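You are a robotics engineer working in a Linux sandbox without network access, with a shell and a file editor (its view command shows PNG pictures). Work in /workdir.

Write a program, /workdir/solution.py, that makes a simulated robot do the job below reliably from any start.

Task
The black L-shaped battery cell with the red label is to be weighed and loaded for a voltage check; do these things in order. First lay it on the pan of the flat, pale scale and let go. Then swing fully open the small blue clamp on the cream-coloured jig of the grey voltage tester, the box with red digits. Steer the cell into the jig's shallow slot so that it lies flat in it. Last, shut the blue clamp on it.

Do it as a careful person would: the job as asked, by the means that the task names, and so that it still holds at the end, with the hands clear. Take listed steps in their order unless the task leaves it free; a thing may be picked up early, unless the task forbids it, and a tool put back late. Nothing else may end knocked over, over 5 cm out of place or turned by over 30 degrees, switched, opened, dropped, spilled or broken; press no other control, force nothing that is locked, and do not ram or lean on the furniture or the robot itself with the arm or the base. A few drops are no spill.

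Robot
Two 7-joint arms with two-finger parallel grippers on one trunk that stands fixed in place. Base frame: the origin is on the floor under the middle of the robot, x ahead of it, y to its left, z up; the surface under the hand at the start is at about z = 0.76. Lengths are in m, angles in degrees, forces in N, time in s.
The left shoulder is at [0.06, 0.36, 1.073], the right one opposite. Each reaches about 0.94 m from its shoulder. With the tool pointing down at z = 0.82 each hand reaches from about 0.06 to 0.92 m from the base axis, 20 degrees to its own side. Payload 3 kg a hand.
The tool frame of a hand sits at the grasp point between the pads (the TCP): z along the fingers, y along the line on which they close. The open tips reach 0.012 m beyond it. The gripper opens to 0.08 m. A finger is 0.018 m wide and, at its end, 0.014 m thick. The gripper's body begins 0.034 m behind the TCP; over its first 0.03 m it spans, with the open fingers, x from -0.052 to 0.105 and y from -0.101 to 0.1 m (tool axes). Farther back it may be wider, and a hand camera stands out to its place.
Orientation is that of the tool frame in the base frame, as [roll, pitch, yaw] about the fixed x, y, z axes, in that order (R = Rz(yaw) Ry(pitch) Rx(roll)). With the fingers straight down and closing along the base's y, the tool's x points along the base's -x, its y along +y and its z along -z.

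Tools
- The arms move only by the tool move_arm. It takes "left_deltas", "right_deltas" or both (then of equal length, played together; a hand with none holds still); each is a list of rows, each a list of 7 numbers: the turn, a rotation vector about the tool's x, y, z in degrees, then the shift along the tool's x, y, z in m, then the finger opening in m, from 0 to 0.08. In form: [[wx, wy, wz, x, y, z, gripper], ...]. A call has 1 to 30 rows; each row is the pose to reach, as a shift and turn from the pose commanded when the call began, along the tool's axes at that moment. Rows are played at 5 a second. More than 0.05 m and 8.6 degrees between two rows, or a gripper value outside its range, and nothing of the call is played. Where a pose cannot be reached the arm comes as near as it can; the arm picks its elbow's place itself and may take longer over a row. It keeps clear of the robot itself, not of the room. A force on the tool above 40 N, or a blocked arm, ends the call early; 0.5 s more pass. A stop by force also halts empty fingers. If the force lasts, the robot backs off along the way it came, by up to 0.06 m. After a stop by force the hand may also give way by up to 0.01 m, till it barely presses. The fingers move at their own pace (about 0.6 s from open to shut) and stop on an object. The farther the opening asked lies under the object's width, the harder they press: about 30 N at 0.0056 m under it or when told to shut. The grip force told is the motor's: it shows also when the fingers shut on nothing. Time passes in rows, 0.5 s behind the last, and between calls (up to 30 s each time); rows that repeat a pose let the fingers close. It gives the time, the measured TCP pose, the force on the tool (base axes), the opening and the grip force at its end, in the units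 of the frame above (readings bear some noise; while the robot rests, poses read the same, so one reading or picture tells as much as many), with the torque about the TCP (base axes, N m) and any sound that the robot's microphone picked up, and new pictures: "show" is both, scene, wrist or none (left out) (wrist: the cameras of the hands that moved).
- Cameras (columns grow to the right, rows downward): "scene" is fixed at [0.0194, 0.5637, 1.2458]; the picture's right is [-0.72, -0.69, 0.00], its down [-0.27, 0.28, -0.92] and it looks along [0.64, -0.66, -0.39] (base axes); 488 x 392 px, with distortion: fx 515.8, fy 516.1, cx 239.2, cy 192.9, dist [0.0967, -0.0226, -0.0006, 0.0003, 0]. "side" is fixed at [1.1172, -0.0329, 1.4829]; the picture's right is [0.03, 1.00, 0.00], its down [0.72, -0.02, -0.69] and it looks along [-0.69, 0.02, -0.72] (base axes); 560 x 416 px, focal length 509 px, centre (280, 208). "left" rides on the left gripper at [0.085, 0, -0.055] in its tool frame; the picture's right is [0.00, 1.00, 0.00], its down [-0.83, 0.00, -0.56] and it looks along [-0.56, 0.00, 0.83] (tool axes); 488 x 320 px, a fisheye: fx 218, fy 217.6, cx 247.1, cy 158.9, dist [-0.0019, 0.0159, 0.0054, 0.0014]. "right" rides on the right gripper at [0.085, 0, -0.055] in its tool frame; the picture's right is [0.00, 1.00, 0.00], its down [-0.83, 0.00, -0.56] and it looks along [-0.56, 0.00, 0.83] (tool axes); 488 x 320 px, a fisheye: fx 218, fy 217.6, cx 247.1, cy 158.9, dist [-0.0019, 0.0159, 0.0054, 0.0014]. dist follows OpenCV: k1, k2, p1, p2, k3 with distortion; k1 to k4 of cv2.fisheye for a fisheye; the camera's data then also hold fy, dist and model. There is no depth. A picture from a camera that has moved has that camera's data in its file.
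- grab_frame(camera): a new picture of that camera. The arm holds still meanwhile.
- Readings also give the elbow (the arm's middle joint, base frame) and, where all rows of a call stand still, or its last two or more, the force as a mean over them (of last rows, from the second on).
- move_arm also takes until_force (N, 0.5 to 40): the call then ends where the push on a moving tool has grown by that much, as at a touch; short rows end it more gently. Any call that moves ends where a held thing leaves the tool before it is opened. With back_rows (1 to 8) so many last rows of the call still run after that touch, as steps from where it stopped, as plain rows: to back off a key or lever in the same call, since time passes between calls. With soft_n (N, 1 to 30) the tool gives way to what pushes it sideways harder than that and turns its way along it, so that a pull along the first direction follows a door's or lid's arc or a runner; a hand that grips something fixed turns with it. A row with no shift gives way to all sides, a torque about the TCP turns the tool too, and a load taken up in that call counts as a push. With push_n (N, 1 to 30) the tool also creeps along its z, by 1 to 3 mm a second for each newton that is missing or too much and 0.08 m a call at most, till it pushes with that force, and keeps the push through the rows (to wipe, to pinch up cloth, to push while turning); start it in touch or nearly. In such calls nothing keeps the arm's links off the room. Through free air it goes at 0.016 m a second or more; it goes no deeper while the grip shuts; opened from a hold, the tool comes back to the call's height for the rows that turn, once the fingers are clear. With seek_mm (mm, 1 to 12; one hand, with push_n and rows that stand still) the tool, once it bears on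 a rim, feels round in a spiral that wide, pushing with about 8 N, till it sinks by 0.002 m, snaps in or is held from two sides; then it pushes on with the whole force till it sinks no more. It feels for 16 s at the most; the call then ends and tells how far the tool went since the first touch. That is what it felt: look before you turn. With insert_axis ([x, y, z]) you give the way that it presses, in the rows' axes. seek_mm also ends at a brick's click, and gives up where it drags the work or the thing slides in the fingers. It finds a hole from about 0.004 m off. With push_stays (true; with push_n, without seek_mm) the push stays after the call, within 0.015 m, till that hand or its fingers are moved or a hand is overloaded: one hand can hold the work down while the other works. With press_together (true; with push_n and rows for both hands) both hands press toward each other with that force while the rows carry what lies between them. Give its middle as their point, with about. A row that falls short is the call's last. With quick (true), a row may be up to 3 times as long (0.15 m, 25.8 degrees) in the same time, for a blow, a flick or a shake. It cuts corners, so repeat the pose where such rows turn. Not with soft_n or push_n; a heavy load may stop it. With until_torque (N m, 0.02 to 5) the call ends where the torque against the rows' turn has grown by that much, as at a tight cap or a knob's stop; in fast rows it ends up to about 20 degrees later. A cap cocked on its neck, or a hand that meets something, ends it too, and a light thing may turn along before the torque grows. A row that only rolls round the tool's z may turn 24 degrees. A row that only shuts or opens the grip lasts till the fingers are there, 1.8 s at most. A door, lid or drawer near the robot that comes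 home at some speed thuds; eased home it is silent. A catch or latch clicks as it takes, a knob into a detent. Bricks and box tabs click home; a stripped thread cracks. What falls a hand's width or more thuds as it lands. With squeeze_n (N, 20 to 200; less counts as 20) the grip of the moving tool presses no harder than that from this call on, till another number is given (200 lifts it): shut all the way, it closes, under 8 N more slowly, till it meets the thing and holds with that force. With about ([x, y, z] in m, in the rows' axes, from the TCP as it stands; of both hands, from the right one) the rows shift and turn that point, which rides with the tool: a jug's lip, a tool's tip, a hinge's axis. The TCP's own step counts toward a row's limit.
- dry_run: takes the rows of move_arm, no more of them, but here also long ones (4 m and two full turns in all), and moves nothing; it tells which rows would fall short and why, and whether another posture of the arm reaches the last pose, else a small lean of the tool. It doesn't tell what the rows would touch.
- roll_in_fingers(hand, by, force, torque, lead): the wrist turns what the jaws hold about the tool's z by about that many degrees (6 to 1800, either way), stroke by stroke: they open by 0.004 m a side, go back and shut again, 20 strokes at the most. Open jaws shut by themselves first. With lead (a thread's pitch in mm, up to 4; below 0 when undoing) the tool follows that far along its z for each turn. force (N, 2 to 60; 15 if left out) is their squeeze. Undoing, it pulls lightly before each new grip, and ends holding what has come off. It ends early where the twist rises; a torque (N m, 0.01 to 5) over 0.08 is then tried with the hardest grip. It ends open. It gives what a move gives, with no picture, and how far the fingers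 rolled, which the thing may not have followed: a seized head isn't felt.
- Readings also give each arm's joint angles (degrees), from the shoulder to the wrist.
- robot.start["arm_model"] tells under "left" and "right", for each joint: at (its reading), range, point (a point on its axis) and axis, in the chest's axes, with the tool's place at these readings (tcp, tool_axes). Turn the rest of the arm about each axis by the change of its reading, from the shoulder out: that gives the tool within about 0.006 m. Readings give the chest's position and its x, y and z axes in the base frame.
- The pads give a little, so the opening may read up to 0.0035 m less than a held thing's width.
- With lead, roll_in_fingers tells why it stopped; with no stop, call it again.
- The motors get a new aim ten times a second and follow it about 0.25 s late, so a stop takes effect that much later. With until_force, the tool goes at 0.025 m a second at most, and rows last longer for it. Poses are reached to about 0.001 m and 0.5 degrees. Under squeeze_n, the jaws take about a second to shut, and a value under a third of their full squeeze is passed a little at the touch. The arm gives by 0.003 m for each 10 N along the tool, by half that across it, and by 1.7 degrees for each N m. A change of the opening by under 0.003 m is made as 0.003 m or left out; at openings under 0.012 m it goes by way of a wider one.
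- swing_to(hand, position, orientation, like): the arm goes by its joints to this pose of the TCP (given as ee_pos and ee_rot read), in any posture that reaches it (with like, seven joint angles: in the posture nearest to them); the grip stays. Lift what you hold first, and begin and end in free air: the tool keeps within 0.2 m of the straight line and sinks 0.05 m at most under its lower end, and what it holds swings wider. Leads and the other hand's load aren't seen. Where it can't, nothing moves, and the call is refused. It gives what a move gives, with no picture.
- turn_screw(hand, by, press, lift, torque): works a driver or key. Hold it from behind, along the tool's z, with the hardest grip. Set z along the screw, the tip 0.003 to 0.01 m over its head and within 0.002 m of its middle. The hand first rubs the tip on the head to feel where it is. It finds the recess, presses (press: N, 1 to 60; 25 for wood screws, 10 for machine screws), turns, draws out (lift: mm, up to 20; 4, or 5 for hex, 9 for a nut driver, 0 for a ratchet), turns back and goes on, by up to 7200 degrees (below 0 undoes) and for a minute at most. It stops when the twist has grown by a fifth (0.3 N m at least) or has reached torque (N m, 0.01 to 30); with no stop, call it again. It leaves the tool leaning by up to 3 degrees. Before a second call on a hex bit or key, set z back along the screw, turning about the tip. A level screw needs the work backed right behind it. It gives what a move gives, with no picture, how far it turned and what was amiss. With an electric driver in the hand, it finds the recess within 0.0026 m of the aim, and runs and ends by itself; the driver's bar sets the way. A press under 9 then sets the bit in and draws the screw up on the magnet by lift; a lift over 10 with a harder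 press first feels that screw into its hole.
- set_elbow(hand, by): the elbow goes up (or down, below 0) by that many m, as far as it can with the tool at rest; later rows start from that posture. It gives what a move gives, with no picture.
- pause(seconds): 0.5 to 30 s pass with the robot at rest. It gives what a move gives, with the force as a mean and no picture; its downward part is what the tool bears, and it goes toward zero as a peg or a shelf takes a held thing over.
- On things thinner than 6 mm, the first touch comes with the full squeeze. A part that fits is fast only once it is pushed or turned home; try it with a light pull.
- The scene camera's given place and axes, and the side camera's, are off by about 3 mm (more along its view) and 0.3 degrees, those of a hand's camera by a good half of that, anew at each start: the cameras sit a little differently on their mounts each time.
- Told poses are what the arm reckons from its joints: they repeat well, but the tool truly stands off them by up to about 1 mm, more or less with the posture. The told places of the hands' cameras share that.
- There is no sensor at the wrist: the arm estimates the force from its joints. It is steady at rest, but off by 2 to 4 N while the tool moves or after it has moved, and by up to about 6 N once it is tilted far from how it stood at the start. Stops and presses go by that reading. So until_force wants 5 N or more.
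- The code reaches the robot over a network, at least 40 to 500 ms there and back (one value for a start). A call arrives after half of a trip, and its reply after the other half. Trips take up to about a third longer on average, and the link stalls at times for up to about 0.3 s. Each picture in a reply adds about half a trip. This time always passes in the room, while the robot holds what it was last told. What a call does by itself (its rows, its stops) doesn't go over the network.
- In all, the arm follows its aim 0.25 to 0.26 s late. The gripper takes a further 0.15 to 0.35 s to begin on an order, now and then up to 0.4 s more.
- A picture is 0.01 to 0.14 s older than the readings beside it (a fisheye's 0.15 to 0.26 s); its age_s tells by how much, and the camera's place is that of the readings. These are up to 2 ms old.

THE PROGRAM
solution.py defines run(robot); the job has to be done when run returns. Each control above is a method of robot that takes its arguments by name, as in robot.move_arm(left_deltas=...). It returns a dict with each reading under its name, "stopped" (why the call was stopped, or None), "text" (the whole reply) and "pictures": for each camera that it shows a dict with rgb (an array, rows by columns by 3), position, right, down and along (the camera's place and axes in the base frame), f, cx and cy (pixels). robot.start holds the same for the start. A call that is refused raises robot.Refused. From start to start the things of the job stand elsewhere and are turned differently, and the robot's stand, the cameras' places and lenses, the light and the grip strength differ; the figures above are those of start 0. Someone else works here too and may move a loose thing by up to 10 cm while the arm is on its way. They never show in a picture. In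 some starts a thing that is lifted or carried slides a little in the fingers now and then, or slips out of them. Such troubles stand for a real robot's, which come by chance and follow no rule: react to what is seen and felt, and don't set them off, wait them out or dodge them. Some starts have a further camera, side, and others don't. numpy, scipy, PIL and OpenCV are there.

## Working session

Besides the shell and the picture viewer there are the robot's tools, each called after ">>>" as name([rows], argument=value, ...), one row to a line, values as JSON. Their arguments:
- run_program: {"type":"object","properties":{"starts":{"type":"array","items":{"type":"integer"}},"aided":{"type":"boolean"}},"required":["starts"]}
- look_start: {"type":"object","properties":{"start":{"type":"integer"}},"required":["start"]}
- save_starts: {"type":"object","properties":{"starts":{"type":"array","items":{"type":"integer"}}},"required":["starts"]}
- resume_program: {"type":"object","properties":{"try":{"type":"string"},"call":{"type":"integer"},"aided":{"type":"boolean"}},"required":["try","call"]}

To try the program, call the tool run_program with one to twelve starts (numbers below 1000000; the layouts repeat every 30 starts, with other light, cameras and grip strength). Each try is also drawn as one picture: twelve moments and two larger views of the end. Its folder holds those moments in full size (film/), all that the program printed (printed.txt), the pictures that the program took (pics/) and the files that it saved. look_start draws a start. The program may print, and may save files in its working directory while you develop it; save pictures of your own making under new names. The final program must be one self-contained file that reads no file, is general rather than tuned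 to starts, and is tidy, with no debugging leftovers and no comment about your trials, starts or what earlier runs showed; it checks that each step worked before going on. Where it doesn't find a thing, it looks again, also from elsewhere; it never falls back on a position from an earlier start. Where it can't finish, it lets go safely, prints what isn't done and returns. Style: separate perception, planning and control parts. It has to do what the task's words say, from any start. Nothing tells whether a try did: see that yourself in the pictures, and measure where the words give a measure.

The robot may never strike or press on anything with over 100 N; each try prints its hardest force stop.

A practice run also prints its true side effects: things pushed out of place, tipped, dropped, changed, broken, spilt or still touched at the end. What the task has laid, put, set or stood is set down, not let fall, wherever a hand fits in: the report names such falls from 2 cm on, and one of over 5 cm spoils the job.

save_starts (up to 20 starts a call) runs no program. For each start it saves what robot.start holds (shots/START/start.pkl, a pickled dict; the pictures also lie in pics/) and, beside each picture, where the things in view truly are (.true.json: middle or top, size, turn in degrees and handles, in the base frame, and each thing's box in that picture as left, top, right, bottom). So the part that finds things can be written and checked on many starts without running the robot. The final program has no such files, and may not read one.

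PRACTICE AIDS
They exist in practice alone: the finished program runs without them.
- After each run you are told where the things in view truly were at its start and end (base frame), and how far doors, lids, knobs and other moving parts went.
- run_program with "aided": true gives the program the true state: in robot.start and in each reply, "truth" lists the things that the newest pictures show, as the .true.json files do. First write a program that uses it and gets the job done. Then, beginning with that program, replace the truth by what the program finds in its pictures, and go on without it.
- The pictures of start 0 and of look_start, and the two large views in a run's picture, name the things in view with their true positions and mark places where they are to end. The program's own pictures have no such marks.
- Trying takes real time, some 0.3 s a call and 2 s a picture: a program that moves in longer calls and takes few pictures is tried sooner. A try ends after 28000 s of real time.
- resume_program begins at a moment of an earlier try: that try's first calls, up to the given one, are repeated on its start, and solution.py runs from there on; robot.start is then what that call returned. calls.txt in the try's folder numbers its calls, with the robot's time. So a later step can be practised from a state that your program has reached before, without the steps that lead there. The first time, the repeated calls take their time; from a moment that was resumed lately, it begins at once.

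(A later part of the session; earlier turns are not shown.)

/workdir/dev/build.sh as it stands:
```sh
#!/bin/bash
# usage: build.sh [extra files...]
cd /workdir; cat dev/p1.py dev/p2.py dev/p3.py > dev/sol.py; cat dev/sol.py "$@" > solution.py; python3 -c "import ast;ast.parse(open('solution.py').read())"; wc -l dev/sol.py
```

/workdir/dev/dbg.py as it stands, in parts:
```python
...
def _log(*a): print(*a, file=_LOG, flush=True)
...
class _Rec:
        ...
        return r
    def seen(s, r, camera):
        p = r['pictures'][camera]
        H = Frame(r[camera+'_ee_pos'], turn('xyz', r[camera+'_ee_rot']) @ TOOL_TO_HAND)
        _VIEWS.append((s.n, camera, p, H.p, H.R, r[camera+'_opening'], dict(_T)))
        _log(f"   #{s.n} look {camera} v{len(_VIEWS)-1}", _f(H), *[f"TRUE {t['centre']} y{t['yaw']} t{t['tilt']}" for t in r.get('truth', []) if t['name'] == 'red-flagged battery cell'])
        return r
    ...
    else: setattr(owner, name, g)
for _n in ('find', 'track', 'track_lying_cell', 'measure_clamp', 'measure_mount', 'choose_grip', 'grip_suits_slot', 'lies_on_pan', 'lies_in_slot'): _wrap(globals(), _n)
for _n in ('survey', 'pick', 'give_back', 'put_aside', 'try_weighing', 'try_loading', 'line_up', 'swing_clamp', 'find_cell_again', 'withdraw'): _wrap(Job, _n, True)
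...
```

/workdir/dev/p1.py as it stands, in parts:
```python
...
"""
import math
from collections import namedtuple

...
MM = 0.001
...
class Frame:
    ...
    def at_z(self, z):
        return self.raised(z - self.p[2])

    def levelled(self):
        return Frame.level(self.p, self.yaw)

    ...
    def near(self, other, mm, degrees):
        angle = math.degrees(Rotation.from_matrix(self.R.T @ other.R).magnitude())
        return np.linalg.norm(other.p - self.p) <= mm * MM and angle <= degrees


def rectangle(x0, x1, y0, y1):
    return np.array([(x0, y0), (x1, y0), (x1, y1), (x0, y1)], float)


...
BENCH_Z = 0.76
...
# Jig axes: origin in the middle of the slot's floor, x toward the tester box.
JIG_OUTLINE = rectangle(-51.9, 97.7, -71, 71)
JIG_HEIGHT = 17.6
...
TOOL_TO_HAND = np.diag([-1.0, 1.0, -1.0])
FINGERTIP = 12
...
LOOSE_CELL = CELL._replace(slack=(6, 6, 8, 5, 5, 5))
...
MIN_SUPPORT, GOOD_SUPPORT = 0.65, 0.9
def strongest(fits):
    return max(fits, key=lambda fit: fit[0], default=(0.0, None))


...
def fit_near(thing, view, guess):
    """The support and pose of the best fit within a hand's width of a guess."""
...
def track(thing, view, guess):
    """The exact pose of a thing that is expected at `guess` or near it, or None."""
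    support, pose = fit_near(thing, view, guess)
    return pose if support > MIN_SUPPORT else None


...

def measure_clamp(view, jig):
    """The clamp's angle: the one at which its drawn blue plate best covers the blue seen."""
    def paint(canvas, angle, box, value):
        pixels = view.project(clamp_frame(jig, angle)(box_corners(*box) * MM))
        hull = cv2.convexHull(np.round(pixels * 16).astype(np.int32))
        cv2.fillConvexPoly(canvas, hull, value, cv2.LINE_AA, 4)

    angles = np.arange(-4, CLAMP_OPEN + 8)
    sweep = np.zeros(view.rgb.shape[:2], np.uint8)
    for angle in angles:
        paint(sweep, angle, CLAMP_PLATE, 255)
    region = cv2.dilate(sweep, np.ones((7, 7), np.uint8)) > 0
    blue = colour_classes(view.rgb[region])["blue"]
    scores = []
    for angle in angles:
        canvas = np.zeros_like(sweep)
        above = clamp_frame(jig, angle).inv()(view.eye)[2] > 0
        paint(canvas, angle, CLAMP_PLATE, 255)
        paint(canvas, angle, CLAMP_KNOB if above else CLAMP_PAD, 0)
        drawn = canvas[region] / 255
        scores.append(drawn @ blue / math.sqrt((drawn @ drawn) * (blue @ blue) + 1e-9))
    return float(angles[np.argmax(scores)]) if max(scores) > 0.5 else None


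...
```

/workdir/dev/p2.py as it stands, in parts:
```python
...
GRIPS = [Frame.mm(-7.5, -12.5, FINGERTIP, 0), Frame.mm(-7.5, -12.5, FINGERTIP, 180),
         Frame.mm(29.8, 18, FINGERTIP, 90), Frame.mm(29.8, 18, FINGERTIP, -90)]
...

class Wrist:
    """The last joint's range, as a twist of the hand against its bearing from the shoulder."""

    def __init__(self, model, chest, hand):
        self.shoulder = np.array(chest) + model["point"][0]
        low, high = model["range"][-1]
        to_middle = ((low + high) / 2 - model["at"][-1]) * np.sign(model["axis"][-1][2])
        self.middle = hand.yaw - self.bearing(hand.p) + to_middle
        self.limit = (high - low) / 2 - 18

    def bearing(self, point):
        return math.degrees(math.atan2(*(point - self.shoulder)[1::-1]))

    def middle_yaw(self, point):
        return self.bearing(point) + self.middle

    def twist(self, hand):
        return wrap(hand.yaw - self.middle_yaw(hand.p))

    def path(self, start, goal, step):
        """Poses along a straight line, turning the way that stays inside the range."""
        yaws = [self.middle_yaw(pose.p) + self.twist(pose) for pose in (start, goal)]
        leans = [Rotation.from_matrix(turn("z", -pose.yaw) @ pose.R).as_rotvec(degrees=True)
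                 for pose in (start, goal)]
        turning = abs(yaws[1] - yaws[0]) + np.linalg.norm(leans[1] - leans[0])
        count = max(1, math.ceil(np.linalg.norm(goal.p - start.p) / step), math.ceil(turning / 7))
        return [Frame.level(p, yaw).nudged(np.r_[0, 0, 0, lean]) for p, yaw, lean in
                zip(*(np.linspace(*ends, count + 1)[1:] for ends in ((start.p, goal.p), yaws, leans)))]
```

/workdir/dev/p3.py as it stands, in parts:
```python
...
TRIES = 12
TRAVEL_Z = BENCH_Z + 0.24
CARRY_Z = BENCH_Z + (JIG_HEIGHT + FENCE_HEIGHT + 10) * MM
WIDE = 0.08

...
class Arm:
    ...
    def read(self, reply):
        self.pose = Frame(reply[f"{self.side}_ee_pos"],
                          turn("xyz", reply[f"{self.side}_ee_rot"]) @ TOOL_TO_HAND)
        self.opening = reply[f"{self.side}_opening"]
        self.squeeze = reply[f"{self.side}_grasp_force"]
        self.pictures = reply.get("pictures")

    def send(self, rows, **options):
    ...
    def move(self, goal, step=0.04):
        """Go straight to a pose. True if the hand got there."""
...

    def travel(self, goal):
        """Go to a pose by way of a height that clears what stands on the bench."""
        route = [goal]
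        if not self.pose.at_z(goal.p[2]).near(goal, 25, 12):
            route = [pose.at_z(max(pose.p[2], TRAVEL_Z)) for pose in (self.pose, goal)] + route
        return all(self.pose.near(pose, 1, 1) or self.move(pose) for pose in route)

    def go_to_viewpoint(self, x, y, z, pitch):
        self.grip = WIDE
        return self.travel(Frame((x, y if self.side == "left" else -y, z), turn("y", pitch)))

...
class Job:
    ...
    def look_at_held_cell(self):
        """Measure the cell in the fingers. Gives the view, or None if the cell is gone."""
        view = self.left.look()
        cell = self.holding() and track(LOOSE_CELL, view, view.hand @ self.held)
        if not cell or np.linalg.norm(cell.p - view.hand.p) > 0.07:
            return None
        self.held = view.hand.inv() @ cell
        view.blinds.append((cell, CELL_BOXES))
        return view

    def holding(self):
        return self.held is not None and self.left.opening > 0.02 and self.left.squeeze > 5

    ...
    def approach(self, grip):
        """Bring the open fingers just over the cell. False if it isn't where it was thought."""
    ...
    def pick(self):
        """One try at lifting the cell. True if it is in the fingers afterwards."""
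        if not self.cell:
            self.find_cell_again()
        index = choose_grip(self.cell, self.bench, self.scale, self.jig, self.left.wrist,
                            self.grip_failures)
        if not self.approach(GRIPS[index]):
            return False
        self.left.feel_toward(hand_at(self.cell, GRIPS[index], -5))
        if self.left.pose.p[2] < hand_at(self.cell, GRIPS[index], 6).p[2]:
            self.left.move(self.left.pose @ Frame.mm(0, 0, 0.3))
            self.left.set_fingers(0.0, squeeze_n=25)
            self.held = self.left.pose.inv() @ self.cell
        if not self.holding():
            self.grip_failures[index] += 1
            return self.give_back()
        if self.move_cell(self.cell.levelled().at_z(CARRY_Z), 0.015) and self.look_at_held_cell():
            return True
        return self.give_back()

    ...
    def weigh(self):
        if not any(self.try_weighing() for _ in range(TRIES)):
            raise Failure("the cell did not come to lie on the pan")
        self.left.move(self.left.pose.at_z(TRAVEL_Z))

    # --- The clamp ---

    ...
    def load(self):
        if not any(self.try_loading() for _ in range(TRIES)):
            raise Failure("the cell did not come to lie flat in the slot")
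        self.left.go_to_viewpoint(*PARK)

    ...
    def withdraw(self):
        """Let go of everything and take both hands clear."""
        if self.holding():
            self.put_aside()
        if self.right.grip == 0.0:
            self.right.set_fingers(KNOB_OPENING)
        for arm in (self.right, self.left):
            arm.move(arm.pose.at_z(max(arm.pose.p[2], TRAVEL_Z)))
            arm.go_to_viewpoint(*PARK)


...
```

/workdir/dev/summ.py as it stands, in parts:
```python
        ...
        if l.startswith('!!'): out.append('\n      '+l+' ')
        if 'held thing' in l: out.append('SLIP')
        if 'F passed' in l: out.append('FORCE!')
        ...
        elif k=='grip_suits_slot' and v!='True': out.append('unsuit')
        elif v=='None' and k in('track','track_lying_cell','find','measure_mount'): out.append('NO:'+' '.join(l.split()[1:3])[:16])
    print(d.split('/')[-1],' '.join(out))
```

```bash
cd /workdir; python3 - <<'EOF'
s=open('dev/p1.py').read()
s=s.replace("JIG_OUTLINE = rectangle(-51.9, 97.7, -71, 71)","JIG_OUTLINE = rectangle(-51.4, 98.2, -70.7, 71.3)")
s=s.replace('''def measure_clamp(view, jig):''','''def track_held_cell(view, held):
    """As `track`, for a cell in the fingers: as it sat before, or level with their tips."""
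    guesses = (held, held.levelled().at_z(-FINGERTIP * MM))
    support, pose = strongest(fit_near(LOOSE_CELL, view, view.hand @ guess) for guess in guesses)
    return pose if support > MIN_SUPPORT and pose.near(view.hand, 70, 180) else None


def measure_clamp(view, jig):''')
open('dev/p1.py','w').write(s)

s=open('dev/p2.py').read()
old=s[s.index('class Wrist:'):s.index('    def bearing(self')]
new='''class Wrist:
    """The last joint's range, as a twist of the hand against its bearing from the shoulder."""

    def __init__(self, model, chest, hand):
        self.shoulder = np.array(chest) + model["point"][0]
        self.senses = np.sign(np.array(model["axis"])[:, 2])
        low, high = model["range"][-1]
        self.centre, self.limit = (low + high) / 2, (high - low) / 2 - 18
        to_middle = (self.centre - model["at"][-1]) * self.senses[-1]
        self.middle = hand.yaw - self.bearing(hand.p) + to_middle

'''
s=s.replace(old,new)
s=s.replace('''    def path(self, start, goal, step):''','''    def plain_posture(self, hand, joints):
        """Roughly the joint angles that hold the hand here with the elbow in line with it."""
        _, lift, swivel, elbow, _, bend, _ = joints
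        return [self.bearing(hand.p) * self.senses[0], lift * math.cos(math.radians(swivel)), 0,
                elbow, 0, bend, self.centre + self.twist(hand) * self.senses[-1]]

    def path(self, start, goal, step):''')
open('dev/p2.py','w').write(s)

s=open('dev/p3.py').read()
s=s.replace('''TRAVEL_Z = BENCH_Z + 0.24
''','''TRAVEL_Z = BENCH_Z + 0.24
SWING_Z = TRAVEL_Z + 0.06
''')
s=s.replace('''        self.pictures = reply.get("pictures")
''','''        self.joints = reply[f"{self.side}_joint angles"]
        self.pictures = reply.get("pictures")
''')
old=s[s.index('    def travel(self, goal):'):s.index('    def go_to_viewpoint')]
new='''    def rise(self, z=TRAVEL_Z):
        return self.pose.p[2] > z - MM or self.move(self.pose.at_z(z))

    def settle_elbow(self):
        """Undo the sideways drift that the elbow gathers on the hand's round trips."""
        if abs(self.joints[2]) > 20 and self.rise(SWING_Z):
            angles = Rotation.from_matrix(self.pose.R @ TOOL_TO_HAND).as_euler("xyz", degrees=True)
            like = [float(angle) for angle in self.wrist.plain_posture(self.pose, self.joints)]
            with contextlib.suppress(self.robot.Refused):
                self.read(self.robot.swing_to(hand=self.side, position=self.pose.p.tolist(),
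                                              orientation=angles.tolist(), like=like))

    def travel(self, goal):
        """Take the empty hand to a pose, by way of a height that clears the bench's things."""
        if not self.pose.at_z(goal.p[2]).near(goal, 25, 12):
            if not (self.rise() and self.move(goal.at_z(max(goal.p[2], TRAVEL_Z)))):
                return False
            self.settle_elbow()
        return self.pose.near(goal, 1, 1) or self.move(goal)

'''
s=s.replace(old,new)
s=s.replace('''        cell = self.holding() and track(LOOSE_CELL, view, view.hand @ self.held)
        if not cell or np.linalg.norm(cell.p - view.hand.p) > 0.07:
            return None''','''        cell = self.holding() and track_held_cell(view, self.held)
        if not cell:
            return None''')
s=s.replace('''        if not self.approach(GRIPS[index]):
            return False''','''        if not self.approach(GRIPS[index]):
            self.grip_failures[index] += 0.4
            return False''')
s=s.replace('''        self.left.move(self.left.pose.at_z(TRAVEL_Z))

    # --- The clamp''','''        self.left.rise()

    # --- The clamp''')
s=s.replace('''            arm.move(arm.pose.at_z(max(arm.pose.p[2], TRAVEL_Z)))
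''','''            arm.rise()
''')
open('dev/p3.py','w').write(s)
s=open('dev/p1.py').read()
s=s.replace("import math\n","import contextlib\nimport math\n",1)
open('dev/p1.py','w').write(s)

s=open('dev/dbg.py').read()
s=s.replace("'choose_grip', 'grip_suits_slot', ","'track_held_cell', 'choose_grip', ")
s=s.replace("    def seen(s, r, camera):","""    def swing_to(s, **k):
        r = s.r.swing_to(**k); s.n += 1; sd = k['hand']
        _log(f"   #{s.n} t{r['t']:.1f} {sd[0]} SWING", np.array(k['like']).round(), np.array(r[sd+'_ee_pos'])*1e3, 'q', np.array(r[sd+'_joint angles']).round().astype(int), r['stopped'] or '')
        return r
    def seen(s, r, camera):""")
open('dev/dbg.py','w').write(s)
s=open('dev/summ.py').read()
s=s.replace("        if 'held thing' in l","        if 'SWING' in l: out.append('swing')\n        if 'held thing' in l").replace("'track_lying_cell','find'","'track_lying_cell','track_held_cell','find'")
open('dev/summ.py','w').write(s)
EOF
dev/build.sh dev/dbg.py; cd dev; python3 - <<'EOF'
import pickle,numpy as np
st=pickle.load(open('/workdir/shots/0/start.pkl','rb'))
for s in('left','right'): print(s,np.array(st['arm_model'][s]['axis']).round(2).tolist(), st['arm_model'][s]['range'][-1])
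EOF
```

```text
1074 dev/sol.py
left [[0.0, 0.0, -1.0], [0.36, 0.93, 0.0], [0.09, -0.03, -1.0], [0.43, 0.9, 0.01], [-0.69, 0.33, 0.65], [0.43, 0.9, 0.0], [-0.0, 0.0, 1.0]] [-209.0, 119.0]
right [[0.0, 0.0, 1.0], [-0.08, 1.0, 0.0], [-0.01, -0.0, 1.0], [-0.11, 0.99, -0.0], [0.83, 0.09, -0.56], [-0.11, 0.99, -0.0], [0.0, -0.0, -1.0]] [-209.0, 119.0]
```

>>> run_program(starts=[0,1,2,4,5,6], aided=true)

```text
start 0: the program ran to its end; ended at 188 s after 93 calls; force stops 0; side effects: none; picture: runs/012_start0/film.png
truly, at the start (base frame, m): red-flagged battery cell middle [0.5, -0.006, 0.762], turned -119.0 degrees; small steel-top scale pan top [0.718, 0.225, 0.778], turned -90.0 degrees; blue tester clamp middle [0.698, -0.161, 0.796], turned to -0.0 degrees (shut 0.0, open 62.0); tester jig top [0.65, -0.13, 0.778], turned -90.0 degrees; gauge zero key middle [0.62, 0.05, 0.921], slid to -0.0 (shut 0.0, open 0.002); orange gauge lifter middle [0.638, 0.075, 0.828], slid to -0.0 (shut 0.0, open 0.02); small steel-top scale tare button middle [0.614, 0.17, 0.779], slid to -0.0 (shut 0.0, open 0.002); thickness gauge middle [0.675, 0.05, 0.855], turned -90.0 degrees; battery cell middle [0.524, -0.523, 0.862], turned -89.0 degrees; cell tabs middle [0.562, -0.553, 0.863], turned to 17.4 degrees (shut 0.0, open 20.0); cell tabs middle [0.518, -0.051, 0.762], turned to -0.0 degrees (shut 0.0, open 20.0); small steel-top scale middle [0.7, 0.225, 0.769], turned -90.0 degrees; cell tabs middle [0.463, -0.555, 0.863], turned to 17.4 degrees (shut 0.0, open 20.0); battery cell middle [0.425, -0.525, 0.862], turned -88.0 degrees; battery cell middle [0.666, -0.515, 0.767], turned -88.0 degrees; tester power switch middle [0.737, -0.078,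 0.801], turned to 22.0 degrees (shut -22.0, open 22.0)
truly, at the end (base frame, m): red-flagged battery cell middle [0.65, -0.13, 0.78], turned -90.0 degrees; small steel-top scale pan top [0.718, 0.225, 0.778], turned -90.0 degrees; blue tester clamp middle [0.698, -0.161, 0.796], turned to 0.8 degrees (shut 0.0, open 62.0); tester jig top [0.65, -0.13, 0.778], turned -90.0 degrees; battery cell middle [0.425, -0.525, 0.862], turned -88.0 degrees; battery cell middle [0.326, -0.528, 0.862], turned -89.0 degrees; cell tabs middle [0.364, -0.557, 0.863], turned to 17.4 degrees (shut 0.0, open 20.0); cell tabs middle [0.463, -0.555, 0.863], turned to 17.4 degrees (shut 0.0, open 20.0); cell tray middle [0.426, -0.587, 0.861], turned -89.0 degrees; cell tray middle [0.426, -0.587, 0.852], turned -89.0 degrees; battery cell middle [0.524, -0.523, 0.862], turned -89.0 degrees; cell tray middle [0.426, -0.587, 0.842], turned -89.0 degrees; cell tray middle [0.426, -0.587, 0.833], turned -89.0 degrees; cell tray middle [0.426, -0.587, 0.823], turned -89.0 degrees; cell tabs middle [0.562, -0.553, 0.863], turned to 17.4 degrees (shut 0.0, open 20.0); cell tray middle [0.426, -0.587, 0.814], turned -89.0 degrees
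truly, parts that move: blue tester clamp turns from 0 (shut) to 62 (open) degrees: -0 at the start, -0 to 62 on the way, 0.8 at the end; gauge zero key slides from 0 (shut) to 2 (open) mm: -0 at the start, -0 to -0 on the way, -0 at the end; orange gauge lifter slides from 0 (shut) to 20 (open) mm: -0 at the start, -0 to -0 on the way, -0 at the end; small steel-top scale tare button slides from 0 (shut) to 2 (open) mm: -0 at the start, -0 to -0 on the way, -0 at the end; cell tabs turns from 0 (shut) to 20 (open) degrees: 17.4 at the start, 17.4 to 17.4 on the way, 17.4 at the end; cell tabs turns from 0 (shut) to 20 (open) degrees: -0 at the start, -0 to -0 on the way, -0 at the end; cell tabs turns from 0 (shut) to 20 (open) degrees: 17.4 at the start, 17.4 to 17.4 on the way, 17.4 at the end; tester power switch turns from -22 (shut) to 22 (open) degrees: 22 at the start, 22 to 22 on the way, 22 at the end
Done: find the cell, the scale and the jig
Done: lay the cell on the scale
Done: open the clamp
Done: lay the cell in the slot
Done: shut the clamp on the cell

start 1: the program ran to its end; ended at 204 s after 88 calls; force stops 0; side effects: none; picture: runs/012_start1/film.png
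truly, at the start (base frame, m): red-flagged battery cell middle [0.415, 0.045, 0.762], turned -76.0 degrees; small steel-top scale pan top [0.718, 0.275, 0.778], turned -90.0 degrees; blue tester clamp middle [0.698, -0.111, 0.796], turned to -0.0 degrees (shut 0.0, open 62.0); tester jig top [0.65, -0.08, 0.778], turned -90.0 degrees; gauge zero key middle [0.62, 0.1, 0.921], slid to -0.0 (shut 0.0, open 0.002); small steel-top scale tare button middle [0.614, 0.22, 0.779], slid to -0.0 (shut 0.0, open 0.002); small steel-top scale middle [0.7, 0.275, 0.769], turned -90.0 degrees; orange gauge lifter middle [0.638, 0.125, 0.828], slid to -0.0 (shut 0.0, open 0.02); thickness gauge middle [0.675, 0.1, 0.855], turned -90.0 degrees; battery cell middle [0.524, -0.473, 0.862], turned -89.0 degrees; cell tabs middle [0.562, -0.503, 0.863], turned to 17.4 degrees (shut 0.0, open 20.0); cell tabs middle [0.463, -0.505, 0.863], turned to 17.4 degrees (shut 0.0, open 20.0); cell tray middle [0.755, 0.525, 0.766], turned -90.0 degrees; battery cell middle [0.425, -0.475, 0.862], turned -88.0 degrees; battery cell middle [0.666, -0.465, 0.767], turned -88.0 degrees; cell tray middle [0.426, -0.537, 0.861], turned -89.0 degrees
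truly, at the end (base frame, m): red-flagged battery cell middle [0.65, -0.08, 0.78], turned -90.0 degrees; small steel-top scale pan top [0.718, 0.275, 0.778], turned -90.0 degrees; blue tester clamp middle [0.698, -0.111, 0.796], turned to 0.8 degrees (shut 0.0, open 62.0); tester jig top [0.65, -0.08, 0.778], turned -90.0 degrees; battery cell middle [0.425, -0.475, 0.862], turned -88.0 degrees; cell tabs middle [0.364, -0.507, 0.863], turned to 17.4 degrees (shut 0.0, open 20.0); battery cell middle [0.326, -0.478, 0.862], turned -89.0 degrees; cell tabs middle [0.463, -0.505, 0.863], turned to 17.4 degrees (shut 0.0, open 20.0); cell tray middle [0.426, -0.537, 0.861], turned -89.0 degrees; cell tray middle [0.426, -0.537, 0.852], turned -89.0 degrees; cell tray middle [0.426, -0.537, 0.842], turned -89.0 degrees; battery cell middle [0.524, -0.473, 0.862], turned -89.0 degrees; cell tray middle [0.426, -0.537, 0.833], turned -89.0 degrees; cell tray middle [0.426, -0.537, 0.823], turned -89.0 degrees; battery cell middle [0.329, -0.601, 0.862], turned -89.0 degrees; cell tabs middle [0.367, -0.631, 0.863], turned to 12.7 degrees (shut 0.0, open 20.0)
truly, parts that move: blue tester clamp turns from 0 (shut) to 62 (open) degrees: -0 at the start, -0 to 62 on the way, 0.8 at the end; gauge zero key slides from 0 (shut) to 2 (open) mm: -0 at the start, -0 to -0 on the way, -0 at the end; small steel-top scale tare button slides from 0 (shut) to 2 (open) mm: -0 at the start, -0 to -0 on the way, -0 at the end; orange gauge lifter slides from 0 (shut) to 20 (open) mm: -0 at the start, -0 to -0 on the way, -0 at the end; cell tabs turns from 0 (shut) to 20 (open) degrees: 17.4 at the start, 17.4 to 17.4 on the way, 17.4 at the end; cell tabs turns from 0 (shut) to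 20 (open) degrees: 17.4 at the start, 17.4 to 17.4 on the way, 17.4 at the end; cell tabs turns from 0 (shut) to 20 (open) degrees: 17.4 at the start, 17.4 to 17.4 on the way, 17.4 at the end; cell tabs turns from 0 (shut) to 20 (open) degrees: -0 at the start, -0 to -0 on the way, -0 at the end
Done: find the cell, the scale and the jig
Done: lay the cell on the scale
Done: open the clamp
Done: lay the cell in the slot
Done: shut the clamp on the cell

start 2: the program ran to its end; ended at 209 s after 95 calls; force stops 0; side effects: none; picture: runs/012_start2/film.png
truly, at the start (base frame, m): red-flagged battery cell middle [0.426, -0.111, 0.762], turned -61.0 degrees; small steel-top scale pan top [0.768, 0.275, 0.778], turned -90.0 degrees; blue tester clamp middle [0.748, -0.111, 0.796], turned to -0.0 degrees (shut 0.0, open 62.0); tester jig top [0.7, -0.08, 0.778], turned -90.0 degrees; gauge zero key middle [0.67, 0.1, 0.921], slid to -0.0 (shut 0.0, open 0.002); orange gauge lifter middle [0.688, 0.125, 0.828], slid to -0.0 (shut 0.0, open 0.02); battery cell middle [0.574, -0.473, 0.862], turned -89.0 degrees; small steel-top scale tare button middle [0.664, 0.22, 0.779], slid to -0.0 (shut 0.0, open 0.002); cell tabs middle [0.612, -0.503, 0.863], turned to 17.4 degrees (shut 0.0, open 20.0); thickness gauge middle [0.725, 0.1, 0.855], turned -90.0 degrees; cell tabs middle [0.513, -0.505, 0.863], turned to 17.4 degrees (shut 0.0, open 20.0); small steel-top scale middle [0.75, 0.275, 0.769], turned -90.0 degrees; battery cell middle [0.475, -0.475, 0.862], turned -88.0 degrees; cell tabs middle [0.473, -0.12, 0.762], turned to -0.0 degrees (shut 0.0, open 20.0); battery cell middle [0.716, -0.465, 0.767], turned -88.0 degrees;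 cell tray middle [0.476, -0.537, 0.861], turned -89.0 degrees
truly, at the end (base frame, m): red-flagged battery cell middle [0.7, -0.08, 0.78], turned -90.0 degrees; small steel-top scale pan top [0.768, 0.275, 0.778], turned -90.0 degrees; blue tester clamp middle [0.748, -0.111, 0.796], turned to 0.8 degrees (shut 0.0, open 62.0); tester jig top [0.7, -0.08, 0.778], turned -90.0 degrees; battery cell middle [0.376, -0.478, 0.862], turned -89.0 degrees; cell tabs middle [0.414, -0.507, 0.863], turned to 17.4 degrees (shut 0.0, open 20.0); battery cell middle [0.475, -0.475, 0.862], turned -88.0 degrees; cell tray middle [0.476, -0.537, 0.861], turned -89.0 degrees; cell tabs middle [0.513, -0.505, 0.863], turned to 17.4 degrees (shut 0.0, open 20.0); cell tray middle [0.476, -0.537, 0.852], turned -89.0 degrees; battery cell middle [0.379, -0.601, 0.862], turned -89.0 degrees; cell tray middle [0.476, -0.537, 0.842], turned -89.0 degrees; cell tray middle [0.476, -0.537, 0.833], turned -89.0 degrees; cell tabs middle [0.417, -0.631, 0.863], turned to 12.7 degrees (shut 0.0, open 20.0); cell tray middle [0.476, -0.537, 0.823], turned -89.0 degrees; battery cell middle [0.574, -0.473, 0.862], turned -89.0 degrees
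truly, parts that move: blue tester clamp turns from 0 (shut) to 62 (open) degrees: -0 at the start, -0 to 62 on the way, 0.8 at the end; gauge zero key slides from 0 (shut) to 2 (open) mm: -0 at the start, -0 to -0 on the way, -0 at the end; orange gauge lifter slides from 0 (shut) to 20 (open) mm: -0 at the start, -0 to -0 on the way, -0 at the end; small steel-top scale tare button slides from 0 (shut) to 2 (open) mm: -0 at the start, -0 to -0 on the way, -0 at the end; cell tabs turns from 0 (shut) to 20 (open) degrees: 17.4 at the start, 17.4 to 17.4 on the way, 17.4 at the end; cell tabs turns from 0 (shut) to 20 (open) degrees: 17.4 at the start, 17.4 to 17.4 on the way, 17.4 at the end; cell tabs turns from 0 (shut) to 20 (open) degrees: -0 at the start, -0 to -0 on the way, -0 at the end; tester power switch turns from -22 (shut) to 22 (open) degrees: 22 at the start, 22 to 22 on the way, 22 at the end
Done: find the cell, the scale and the jig
Done: lay the cell on the scale
Done: open the clamp
Done: lay the cell in the slot
Done: shut the clamp on the cell

start 4: the program ran to its end; ended at 303 s after 135 calls; force stops 0; side effects: none; picture: runs/012_start4/film.png
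truly, at the start (base frame, m): red-flagged battery cell middle [0.481, -0.105, 0.762], turned 99.0 degrees; small steel-top scale pan top [0.718, 0.175, 0.778], turned -90.0 degrees; blue tester clamp middle [0.698, -0.211, 0.796], turned to -0.0 degrees (shut 0.0, open 62.0); tester jig top [0.65, -0.18, 0.778], turned -90.0 degrees; orange gauge lifter middle [0.638, 0.025, 0.828], slid to -0.0 (shut 0.0, open 0.02); small steel-top scale tare button middle [0.614, 0.12, 0.779], slid to -0.0 (shut 0.0, open 0.002); thickness gauge middle [0.675, 0.0, 0.855], turned -90.0 degrees; cell tabs middle [0.439, -0.08, 0.762], turned to -0.0 degrees (shut 0.0, open 20.0); battery cell middle [0.425, -0.575, 0.862], turned -88.0 degrees; battery cell middle [0.524, -0.573, 0.862], turned -89.0 degrees; battery cell middle [0.326, -0.578, 0.862], turned -89.0 degrees; cell tabs middle [0.463, -0.605, 0.863], turned to 17.4 degrees (shut 0.0, open 20.0); cell tabs middle [0.364, -0.607, 0.863], turned to 17.4 degrees (shut 0.0, open 20.0); small steel-top scale middle [0.7, 0.175, 0.769], turned -90.0 degrees; cell tray middle [0.426, -0.637, 0.861], turned -89.0 degrees; cell tabs middle [0.562, -0.603, 0.863], turned to 17.4 degrees (shut 0.0, open 20.0)
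truly, at the end (base frame, m): red-flagged battery cell middle [0.65, -0.18, 0.78], turned -90.0 degrees; small steel-top scale pan top [0.718, 0.175, 0.778], turned -90.0 degrees; blue tester clamp middle [0.698, -0.211, 0.796], turned to 0.8 degrees (shut 0.0, open 62.0); tester jig top [0.65, -0.18, 0.778], turned -90.0 degrees; battery cell middle [0.425, -0.575, 0.862], turned -88.0 degrees; battery cell middle [0.326, -0.578, 0.862], turned -89.0 degrees; cell tabs middle [0.364, -0.607, 0.863], turned to 17.4 degrees (shut 0.0, open 20.0); cell tabs middle [0.463, -0.605, 0.863], turned to 17.4 degrees (shut 0.0, open 20.0); battery cell middle [0.524, -0.573, 0.862], turned -89.0 degrees; cell tray middle [0.426, -0.637, 0.861], turned -89.0 degrees; cell tray middle [0.426, -0.637, 0.852], turned -89.0 degrees; cell tray middle [0.426, -0.637, 0.842], turned -89.0 degrees; cell tray middle [0.426, -0.637, 0.833], turned -89.0 degrees; cell tray middle [0.426, -0.637, 0.823], turned -89.0 degrees; cell tabs middle [0.562, -0.603, 0.863], turned to 17.4 degrees (shut 0.0, open 20.0); cell tray middle [0.426, -0.637, 0.814], turned -89.0 degrees
truly, parts that move: blue tester clamp turns from 0 (shut) to 62 (open) degrees: -0 at the start, -0 to 62 on the way, 0.8 at the end; orange gauge lifter slides from 0 (shut) to 20 (open) mm: -0 at the start, -0 to -0 on the way, -0 at the end; small steel-top scale tare button slides from 0 (shut) to 2 (open) mm: -0 at the start, -0 to -0 on the way, -0 at the end; cell tabs turns from 0 (shut) to 20 (open) degrees: -0 at the start, -0 to -0 on the way, -0 at the end; cell tabs turns from 0 (shut) to 20 (open) degrees: 17.4 at the start, 17.4 to 17.4 on the way, 17.4 at the end; cell tabs turns from 0 (shut) to 20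 (open) degrees: 17.4 at the start, 17.4 to 17.4 on the way, 17.4 at the end; cell tabs turns from 0 (shut) to 20 (open) degrees: 17.4 at the start, 17.4 to 17.4 on the way, 17.4 at the end; cell tabs turns from 0 (shut) to 20 (open) degrees: -0 at the start, -1.5 to 1.3 on the way, -0.1 at the end
Done: find the cell, the scale and the jig
Done: lay the cell on the scale
Done: open the clamp
Done: lay the cell in the slot
Done: shut the clamp on the cell

start 5: the program ran to its end; ended at 227 s after 123 calls; force stops 1, the hardest at 40 N; side effects: none; picture: runs/012_start5/film.png
truly, at the start (base frame, m): red-flagged battery cell middle [0.306, -0.003, 0.762], turned 75.0 degrees; small steel-top scale pan top [0.618, 0.225, 0.778], turned -90.0 degrees; blue tester clamp middle [0.598, -0.161, 0.796], turned to -0.0 degrees (shut 0.0, open 62.0); tester jig top [0.55, -0.13, 0.778], turned -90.0 degrees; gauge zero key middle [0.52, 0.05, 0.921], slid to -0.0 (shut 0.0, open 0.002); orange gauge lifter middle [0.538, 0.075, 0.828], slid to -0.0 (shut 0.0, open 0.02); thickness gauge middle [0.575, 0.05, 0.855], turned -90.0 degrees; small steel-top scale tare button middle [0.514, 0.17, 0.779], slid to -0.0 (shut 0.0, open 0.002); small steel-top scale middle [0.6, 0.225, 0.769], turned -90.0 degrees; tester power switch middle [0.637, -0.078, 0.801], turned to 22.0 degrees (shut -22.0, open 22.0); red air valve middle [0.844, -0.18, 0.953], turned to 0.0 degrees (shut 0.0, open 90.0); battery cell middle [0.424, -0.523, 0.862], turned -89.0 degrees; cell tabs middle [0.462, -0.553, 0.863], turned to 17.4 degrees (shut 0.0, open 20.0); battery cell middle [0.566, -0.515, 0.767], turned -88.0 degrees; battery cell middle [0.665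, -0.511, 0.767], turned -88.0 degrees; cell tabs middle [0.604, -0.544, 0.767], turned to -0.0 degrees (shut 0.0, open 20.0)
truly, at the end (base frame, m): red-flagged battery cell middle [0.55, -0.129, 0.78], turned -90.0 degrees; small steel-top scale pan top [0.618, 0.225, 0.778], turned -90.0 degrees; blue tester clamp middle [0.598, -0.161, 0.796], turned to 0.8 degrees (shut 0.0, open 62.0); tester jig top [0.55, -0.13, 0.778], turned -90.0 degrees; battery cell middle [0.424, -0.523, 0.862], turned -89.0 degrees; battery cell middle [0.325, -0.525, 0.862], turned -88.0 degrees; cell tabs middle [0.363, -0.555, 0.863], turned to 17.4 degrees (shut 0.0, open 20.0); cell tabs middle [0.462, -0.553, 0.863], turned to 17.4 degrees (shut 0.0, open 20.0); cell tray middle [0.326, -0.587, 0.861], turned -89.0 degrees; cell tabs middle [0.264, -0.557, 0.863], turned to 17.4 degrees (shut 0.0, open 20.0); cell tray middle [0.326, -0.587, 0.852], turned -89.0 degrees; cell tray middle [0.326, -0.587, 0.842], turned -89.0 degrees; battery cell middle [0.226, -0.527, 0.862], turned -89.0 degrees; cell tray middle [0.326, -0.587, 0.833], turned -89.0 degrees; cell tray middle [0.326, -0.587, 0.823], turned -89.0 degrees; battery cell middle [0.427, -0.647, 0.862], turned -89.0 degrees
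truly, parts that move: blue tester clamp turns from 0 (shut) to 62 (open) degrees: -0 at the start, -0 to 62 on the way, 0.8 at the end; gauge zero key slides from 0 (shut) to 2 (open) mm: -0 at the start, -0 to -0 on the way, -0 at the end; orange gauge lifter slides from 0 (shut) to 20 (open) mm: -0 at the start, -0 to -0 on the way, -0 at the end; small steel-top scale tare button slides from 0 (shut) to 2 (open) mm: -0 at the start, -0 to -0 on the way, -0 at the end; tester power switch turns from -22 (shut) to 22 (open) degrees: 22 at the start, 22 to 22 on the way, 22 at the end; red air valve turns from 0 (shut) to 90 (open) degrees: 0 at the start, 0 to 0 on the way, 0 at the end; cell tabs turns from 0 (shut) to 20 (open) degrees: 17.4 at the start, 17.4 to 17.4 on the way, 17.4 at the end; cell tabs turns from 0 (shut) to 20 (open) degrees: -0 at the start, -0 to -0 on the way, -0 at the end
Done: find the cell, the scale and the jig
Done: lay the cell on the scale
Done: open the clamp
Done: lay the cell in the slot
Done: shut the clamp on the cell

start 6: the program ran to its end; ended at 249 s after 107 calls; force stops 0; side effects: none; picture: runs/012_start6/film.png
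truly, at the start (base frame, m): red-flagged battery cell middle [0.379, -0.028, 0.762], turned -61.0 degrees; small steel-top scale pan top [0.718, 0.275, 0.778], turned -90.0 degrees; blue tester clamp middle [0.698, -0.111, 0.796], turned to -0.0 degrees (shut 0.0, open 62.0); tester jig top [0.65, -0.08, 0.778], turned -90.0 degrees; gauge zero key middle [0.619, 0.1, 0.921], slid to -0.0 (shut 0.0, open 0.002); orange gauge lifter middle [0.638, 0.125, 0.828], slid to -0.0 (shut 0.0, open 0.02); battery cell middle [0.524, -0.473, 0.862], turned -89.0 degrees; cell tabs middle [0.562, -0.503, 0.863], turned to 17.4 degrees (shut 0.0, open 20.0); small steel-top scale tare button middle [0.614, 0.22, 0.779], slid to -0.0 (shut 0.0, open 0.002); cell tabs middle [0.463, -0.505, 0.863], turned to 17.4 degrees (shut 0.0, open 20.0); thickness gauge middle [0.675, 0.1, 0.855], turned -90.0 degrees; battery cell middle [0.425, -0.475, 0.862], turned -88.0 degrees; cell tray middle [0.426, -0.537, 0.861], turned -89.0 degrees; battery cell middle [0.666, -0.464, 0.767], turned -88.0 degrees; cell tray middle [0.426, -0.537, 0.852], turned -89.0 degrees; cell tray middle [0.426, -0.537, 0.842], turned -89.0 degrees
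truly, at the end (base frame, m): red-flagged battery cell middle [0.65, -0.08, 0.78], turned -90.0 degrees; small steel-top scale pan top [0.718, 0.275, 0.778], turned -90.0 degrees; blue tester clamp middle [0.698, -0.111, 0.796], turned to 0.8 degrees (shut 0.0, open 62.0); tester jig top [0.65, -0.08, 0.778], turned -90.0 degrees; battery cell middle [0.425, -0.475, 0.862], turned -88.0 degrees; cell tabs middle [0.364, -0.507, 0.863], turned to 17.4 degrees (shut 0.0, open 20.0); battery cell middle [0.327, -0.477, 0.862], turned -88.0 degrees; cell tabs middle [0.463, -0.505, 0.863], turned to 17.4 degrees (shut 0.0, open 20.0); cell tray middle [0.426, -0.537, 0.861], turned -89.0 degrees; cell tray middle [0.426, -0.537, 0.852], turned -89.0 degrees; cell tray middle [0.426, -0.537, 0.842], turned -89.0 degrees; battery cell middle [0.524, -0.473, 0.862], turned -89.0 degrees; cell tray middle [0.426, -0.537, 0.833], turned -89.0 degrees; cell tray middle [0.426, -0.537, 0.823], turned -89.0 degrees; battery cell middle [0.33, -0.601, 0.862], turned -89.0 degrees; cell tabs middle [0.368, -0.631, 0.863], turned to 12.7 degrees (shut 0.0, open 20.0)
truly, parts that move: blue tester clamp turns from 0 (shut) to 62 (open) degrees: -0 at the start, -0 to 62 on the way, 0.8 at the end; gauge zero key slides from 0 (shut) to 2 (open) mm: -0 at the start, -0 to -0 on the way, -0 at the end; orange gauge lifter slides from 0 (shut) to 20 (open) mm: -0 at the start, -0 to -0 on the way, -0 at the end; cell tabs turns from 0 (shut) to 20 (open) degrees: 17.4 at the start, 17.4 to 17.4 on the way, 17.4 at the end; small steel-top scale tare button slides from 0 (shut) to 2 (open) mm: -0 at the start, -0 to -0 on the way, -0 at the end; cell tabs turns from 0 (shut) to 20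 (open) degrees: 17.4 at the start, 17.4 to 17.4 on the way, 17.4 at the end; cell tabs turns from 0 (shut) to 20 (open) degrees: -0 at the start, -0 to -0 on the way, -0 at the end; tester power switch turns from -22 (shut) to 22 (open) degrees: 22 at the start, 22 to 22 on the way, 22 at the end
Done: find the cell, the scale and the jig
Done: lay the cell on the scale
Done: open the clamp
Done: lay the cell in the slot
Done: shut the clamp on the cell
```

```bash
cd /workdir; python3 dev/summ.py runs/012_*; grep -n -B12 -A12 "F passed" runs/012_start5/log.txt | cut -c1-230
```

```text
012_start0 SURVEY g0 pick+ low0.94 pan+ cl4.0 cl62.0 g0 pick+ line3 low0.73 slot+ cl62.0 <['heard: click']> cl3.0
012_start1 SURVEY g0 pick+ low0.68 pan+ cl5.0 cl62.0 g0 pick+ line2 low0.93 slot+ cl62.0 <['heard: click']> cl4.0
012_start2 SURVEY g0 swing pick+ low0.52 pan+ cl4.0 cl62.0 g0 pick+ line2 low1.00 slot+ cl62.0 cl4.0
012_start4 SURVEY g1 pick+ aside low-0.9 g0 pick+ low0.99 pan+ cl3.0 cl62.0 g0 pick- g2 pick+ aside low0.32 g0 pick+ line2 low0.84 slot+ cl62.0 <['heard: click']> cl3.0
012_start5 SURVEY g1 pick- g3 FORCE! pick+ aside low-2.6 g0 swing pick+ low0.68 pan+ cl4.0 cl62.0 g0 pick+ line3 low0.70 slot+ cl61.0 <['heard: click']> cl4.0
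012_start6 SURVEY g0 pick+ low0.37 pan+ cl3.0 cl61.0 g0 SLIP giveback pick- refind g0 pick+ line2 low0.66 slot+ cl62.0 <['heard: click']> cl3.0
29-< pick -> False (1.3s)
30-> pick
31-< choose_grip [365.2 -24.0 760.1 y71.6 t0.0] [599.1 223.7 777.9 y-0.2 t0.0] [548.4 -131.8 778.9 y-0.2 t0.0] -> 3 (0.0s)
32-   #17 t40.1 l n7 g0.046  [ 314.9  -13.4 1000.5] [179.8   0.1  74.9] F [0.3 0.5 0.7] op 0.0459 0.0 q [ 41 -11  15 142   4  48 -52]  
33-   #18 t43.4 l n14 g0.046  [357.7   9.3 999.4] [-179.9   -0.1  161.8] F [0.8 2.  0.8] op 0.0459 0.1 q [ 33 -10  16 141   4  49  29]  
34-   #19 t45.0 l n5 g0.046  [356.8  11.1 852.2] [-179.9   -0.1  161.6] F [-0.6  1.6  2.3] op 0.0459 0.0 q [ 33  10  16 146  -6  25  35]  
35-   #20 look left v6 [356.9 11.2 852.2 y-18.4 t0.1] TRUE [0.367, -0.024, 0.762] y72.0 t0
36-< track_lying_cell [365.2 -24.0 760.1 y71.6 t0.0] -> [366.8 -24.7 759.8 y71.3 t0.0] (0.5s)
37-   #21 t47.5 l n3 g0.046  [359.9   9.  797.4] [179.7   0.1 161.2] F [0.4 2.  1.7] op 0.0459 0.3 q [ 36  19  12 143 -13  18  41]  
38-   #22 look left v7 [359.8 9.0 797.5 y-18.8 t0.3] TRUE [0.367, -0.024, 0.762] y72.0 t0
39-< track_lying_cell [366.8 -24.7 759.8 y71.3 t0.0] -> [366.9 -24.7 759.6 y71.1 t0.0] (0.5s)
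40-   #23 t49.8 l n2 g0.046  [359.8   9.  795.6] [180.   -0.2 161.2] F [0.1 1.4 2.1] op 0.0459 0.1 q [ 35  20  12 143 -13  18  40]  
41:   #24 t53.4 l n19 g0.046 {'until_force': 6} [359.6   9.7 772.4] [180.   -0.2 161.2] F [0.7 1.6 0.4] op 0.0459 0.2 q [ 37  24  10 142 -15  15  42] row 16 (left hand): F passed its limit at 40 
42-   #25 t54.4 l n2 g0.046  [359.6   9.7 772.4] [180.   -0.2 161.2] F [0.9 1.6 0. ] op 0.0459 0.0 q [ 37  24  10 142 -15  15  41]  
43-   #26 t56.4 l n5 g0.0 {'squeeze_n': 25} [359.7   9.8 772.4] [180.   -0.2 161.2] F [0.9 1.4 0. ] op 0.0371 26.3 q [ 37  24  10 142 -15  15  41]  
44-   #27 t57.7 l n4 g0.0  [359.1   9.5 804.8] [180.   -0.3 161.2] F [1.1 1.  1.7] op 0.0371 25.9 q [ 34  18  13 144 -12  19  39]  
45-   #28 look left v8 [359.1 9.4 804.7 y-18.8 t0.3] TRUE [0.367, -0.024, 0.794] y72.0 t0
46-< track_held_cell [18.0 -30.3 -12.7 y89.9 t0.2] -> [367.1 -25.8 791.4 y71.8 t1.7] (0.3s)
47-< pick -> True (1.4s)
48-> put_aside
49-   #29 t59.7 l n2 g0.0  [358.2  12.9 806.1] [180.    0.4 161.2] F [1.4 1.4 2. ] op 0.0371 26.4 q [ 35  17  12 145 -12  18  40]  
50-   #30 t64.1 l n19 g0.0  [392.4  -0.7 805.9] [-179.7    0.3   40.3] F [1.1 0.9 0.4] op 0.0371 26.0 q [  8  26  34 137 -33  26 -69]  
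51-   #31 look left v9 [392.4 -0.7 806.0 y-139.7 t0.4] TRUE [0.359, 0.011, 0.796] y-49.0 t1
52-< track_held_cell [19.0 -30.7 -13.2 y90.6 t2.0] -> [356.6 9.1 793.0 y-51.7 t2.3] (0.3s)
53-   #32 t69.9 l n21 g0.0 {'until_force': 6} [393.9   0.7 772.4] [180.   -0.1  42.4] F [0.3 0.  1.3] op 0.0371 26.6 q [ 13  30  28 135 -39  22 -63] row 21 (left hand): F changed by as much as  
```

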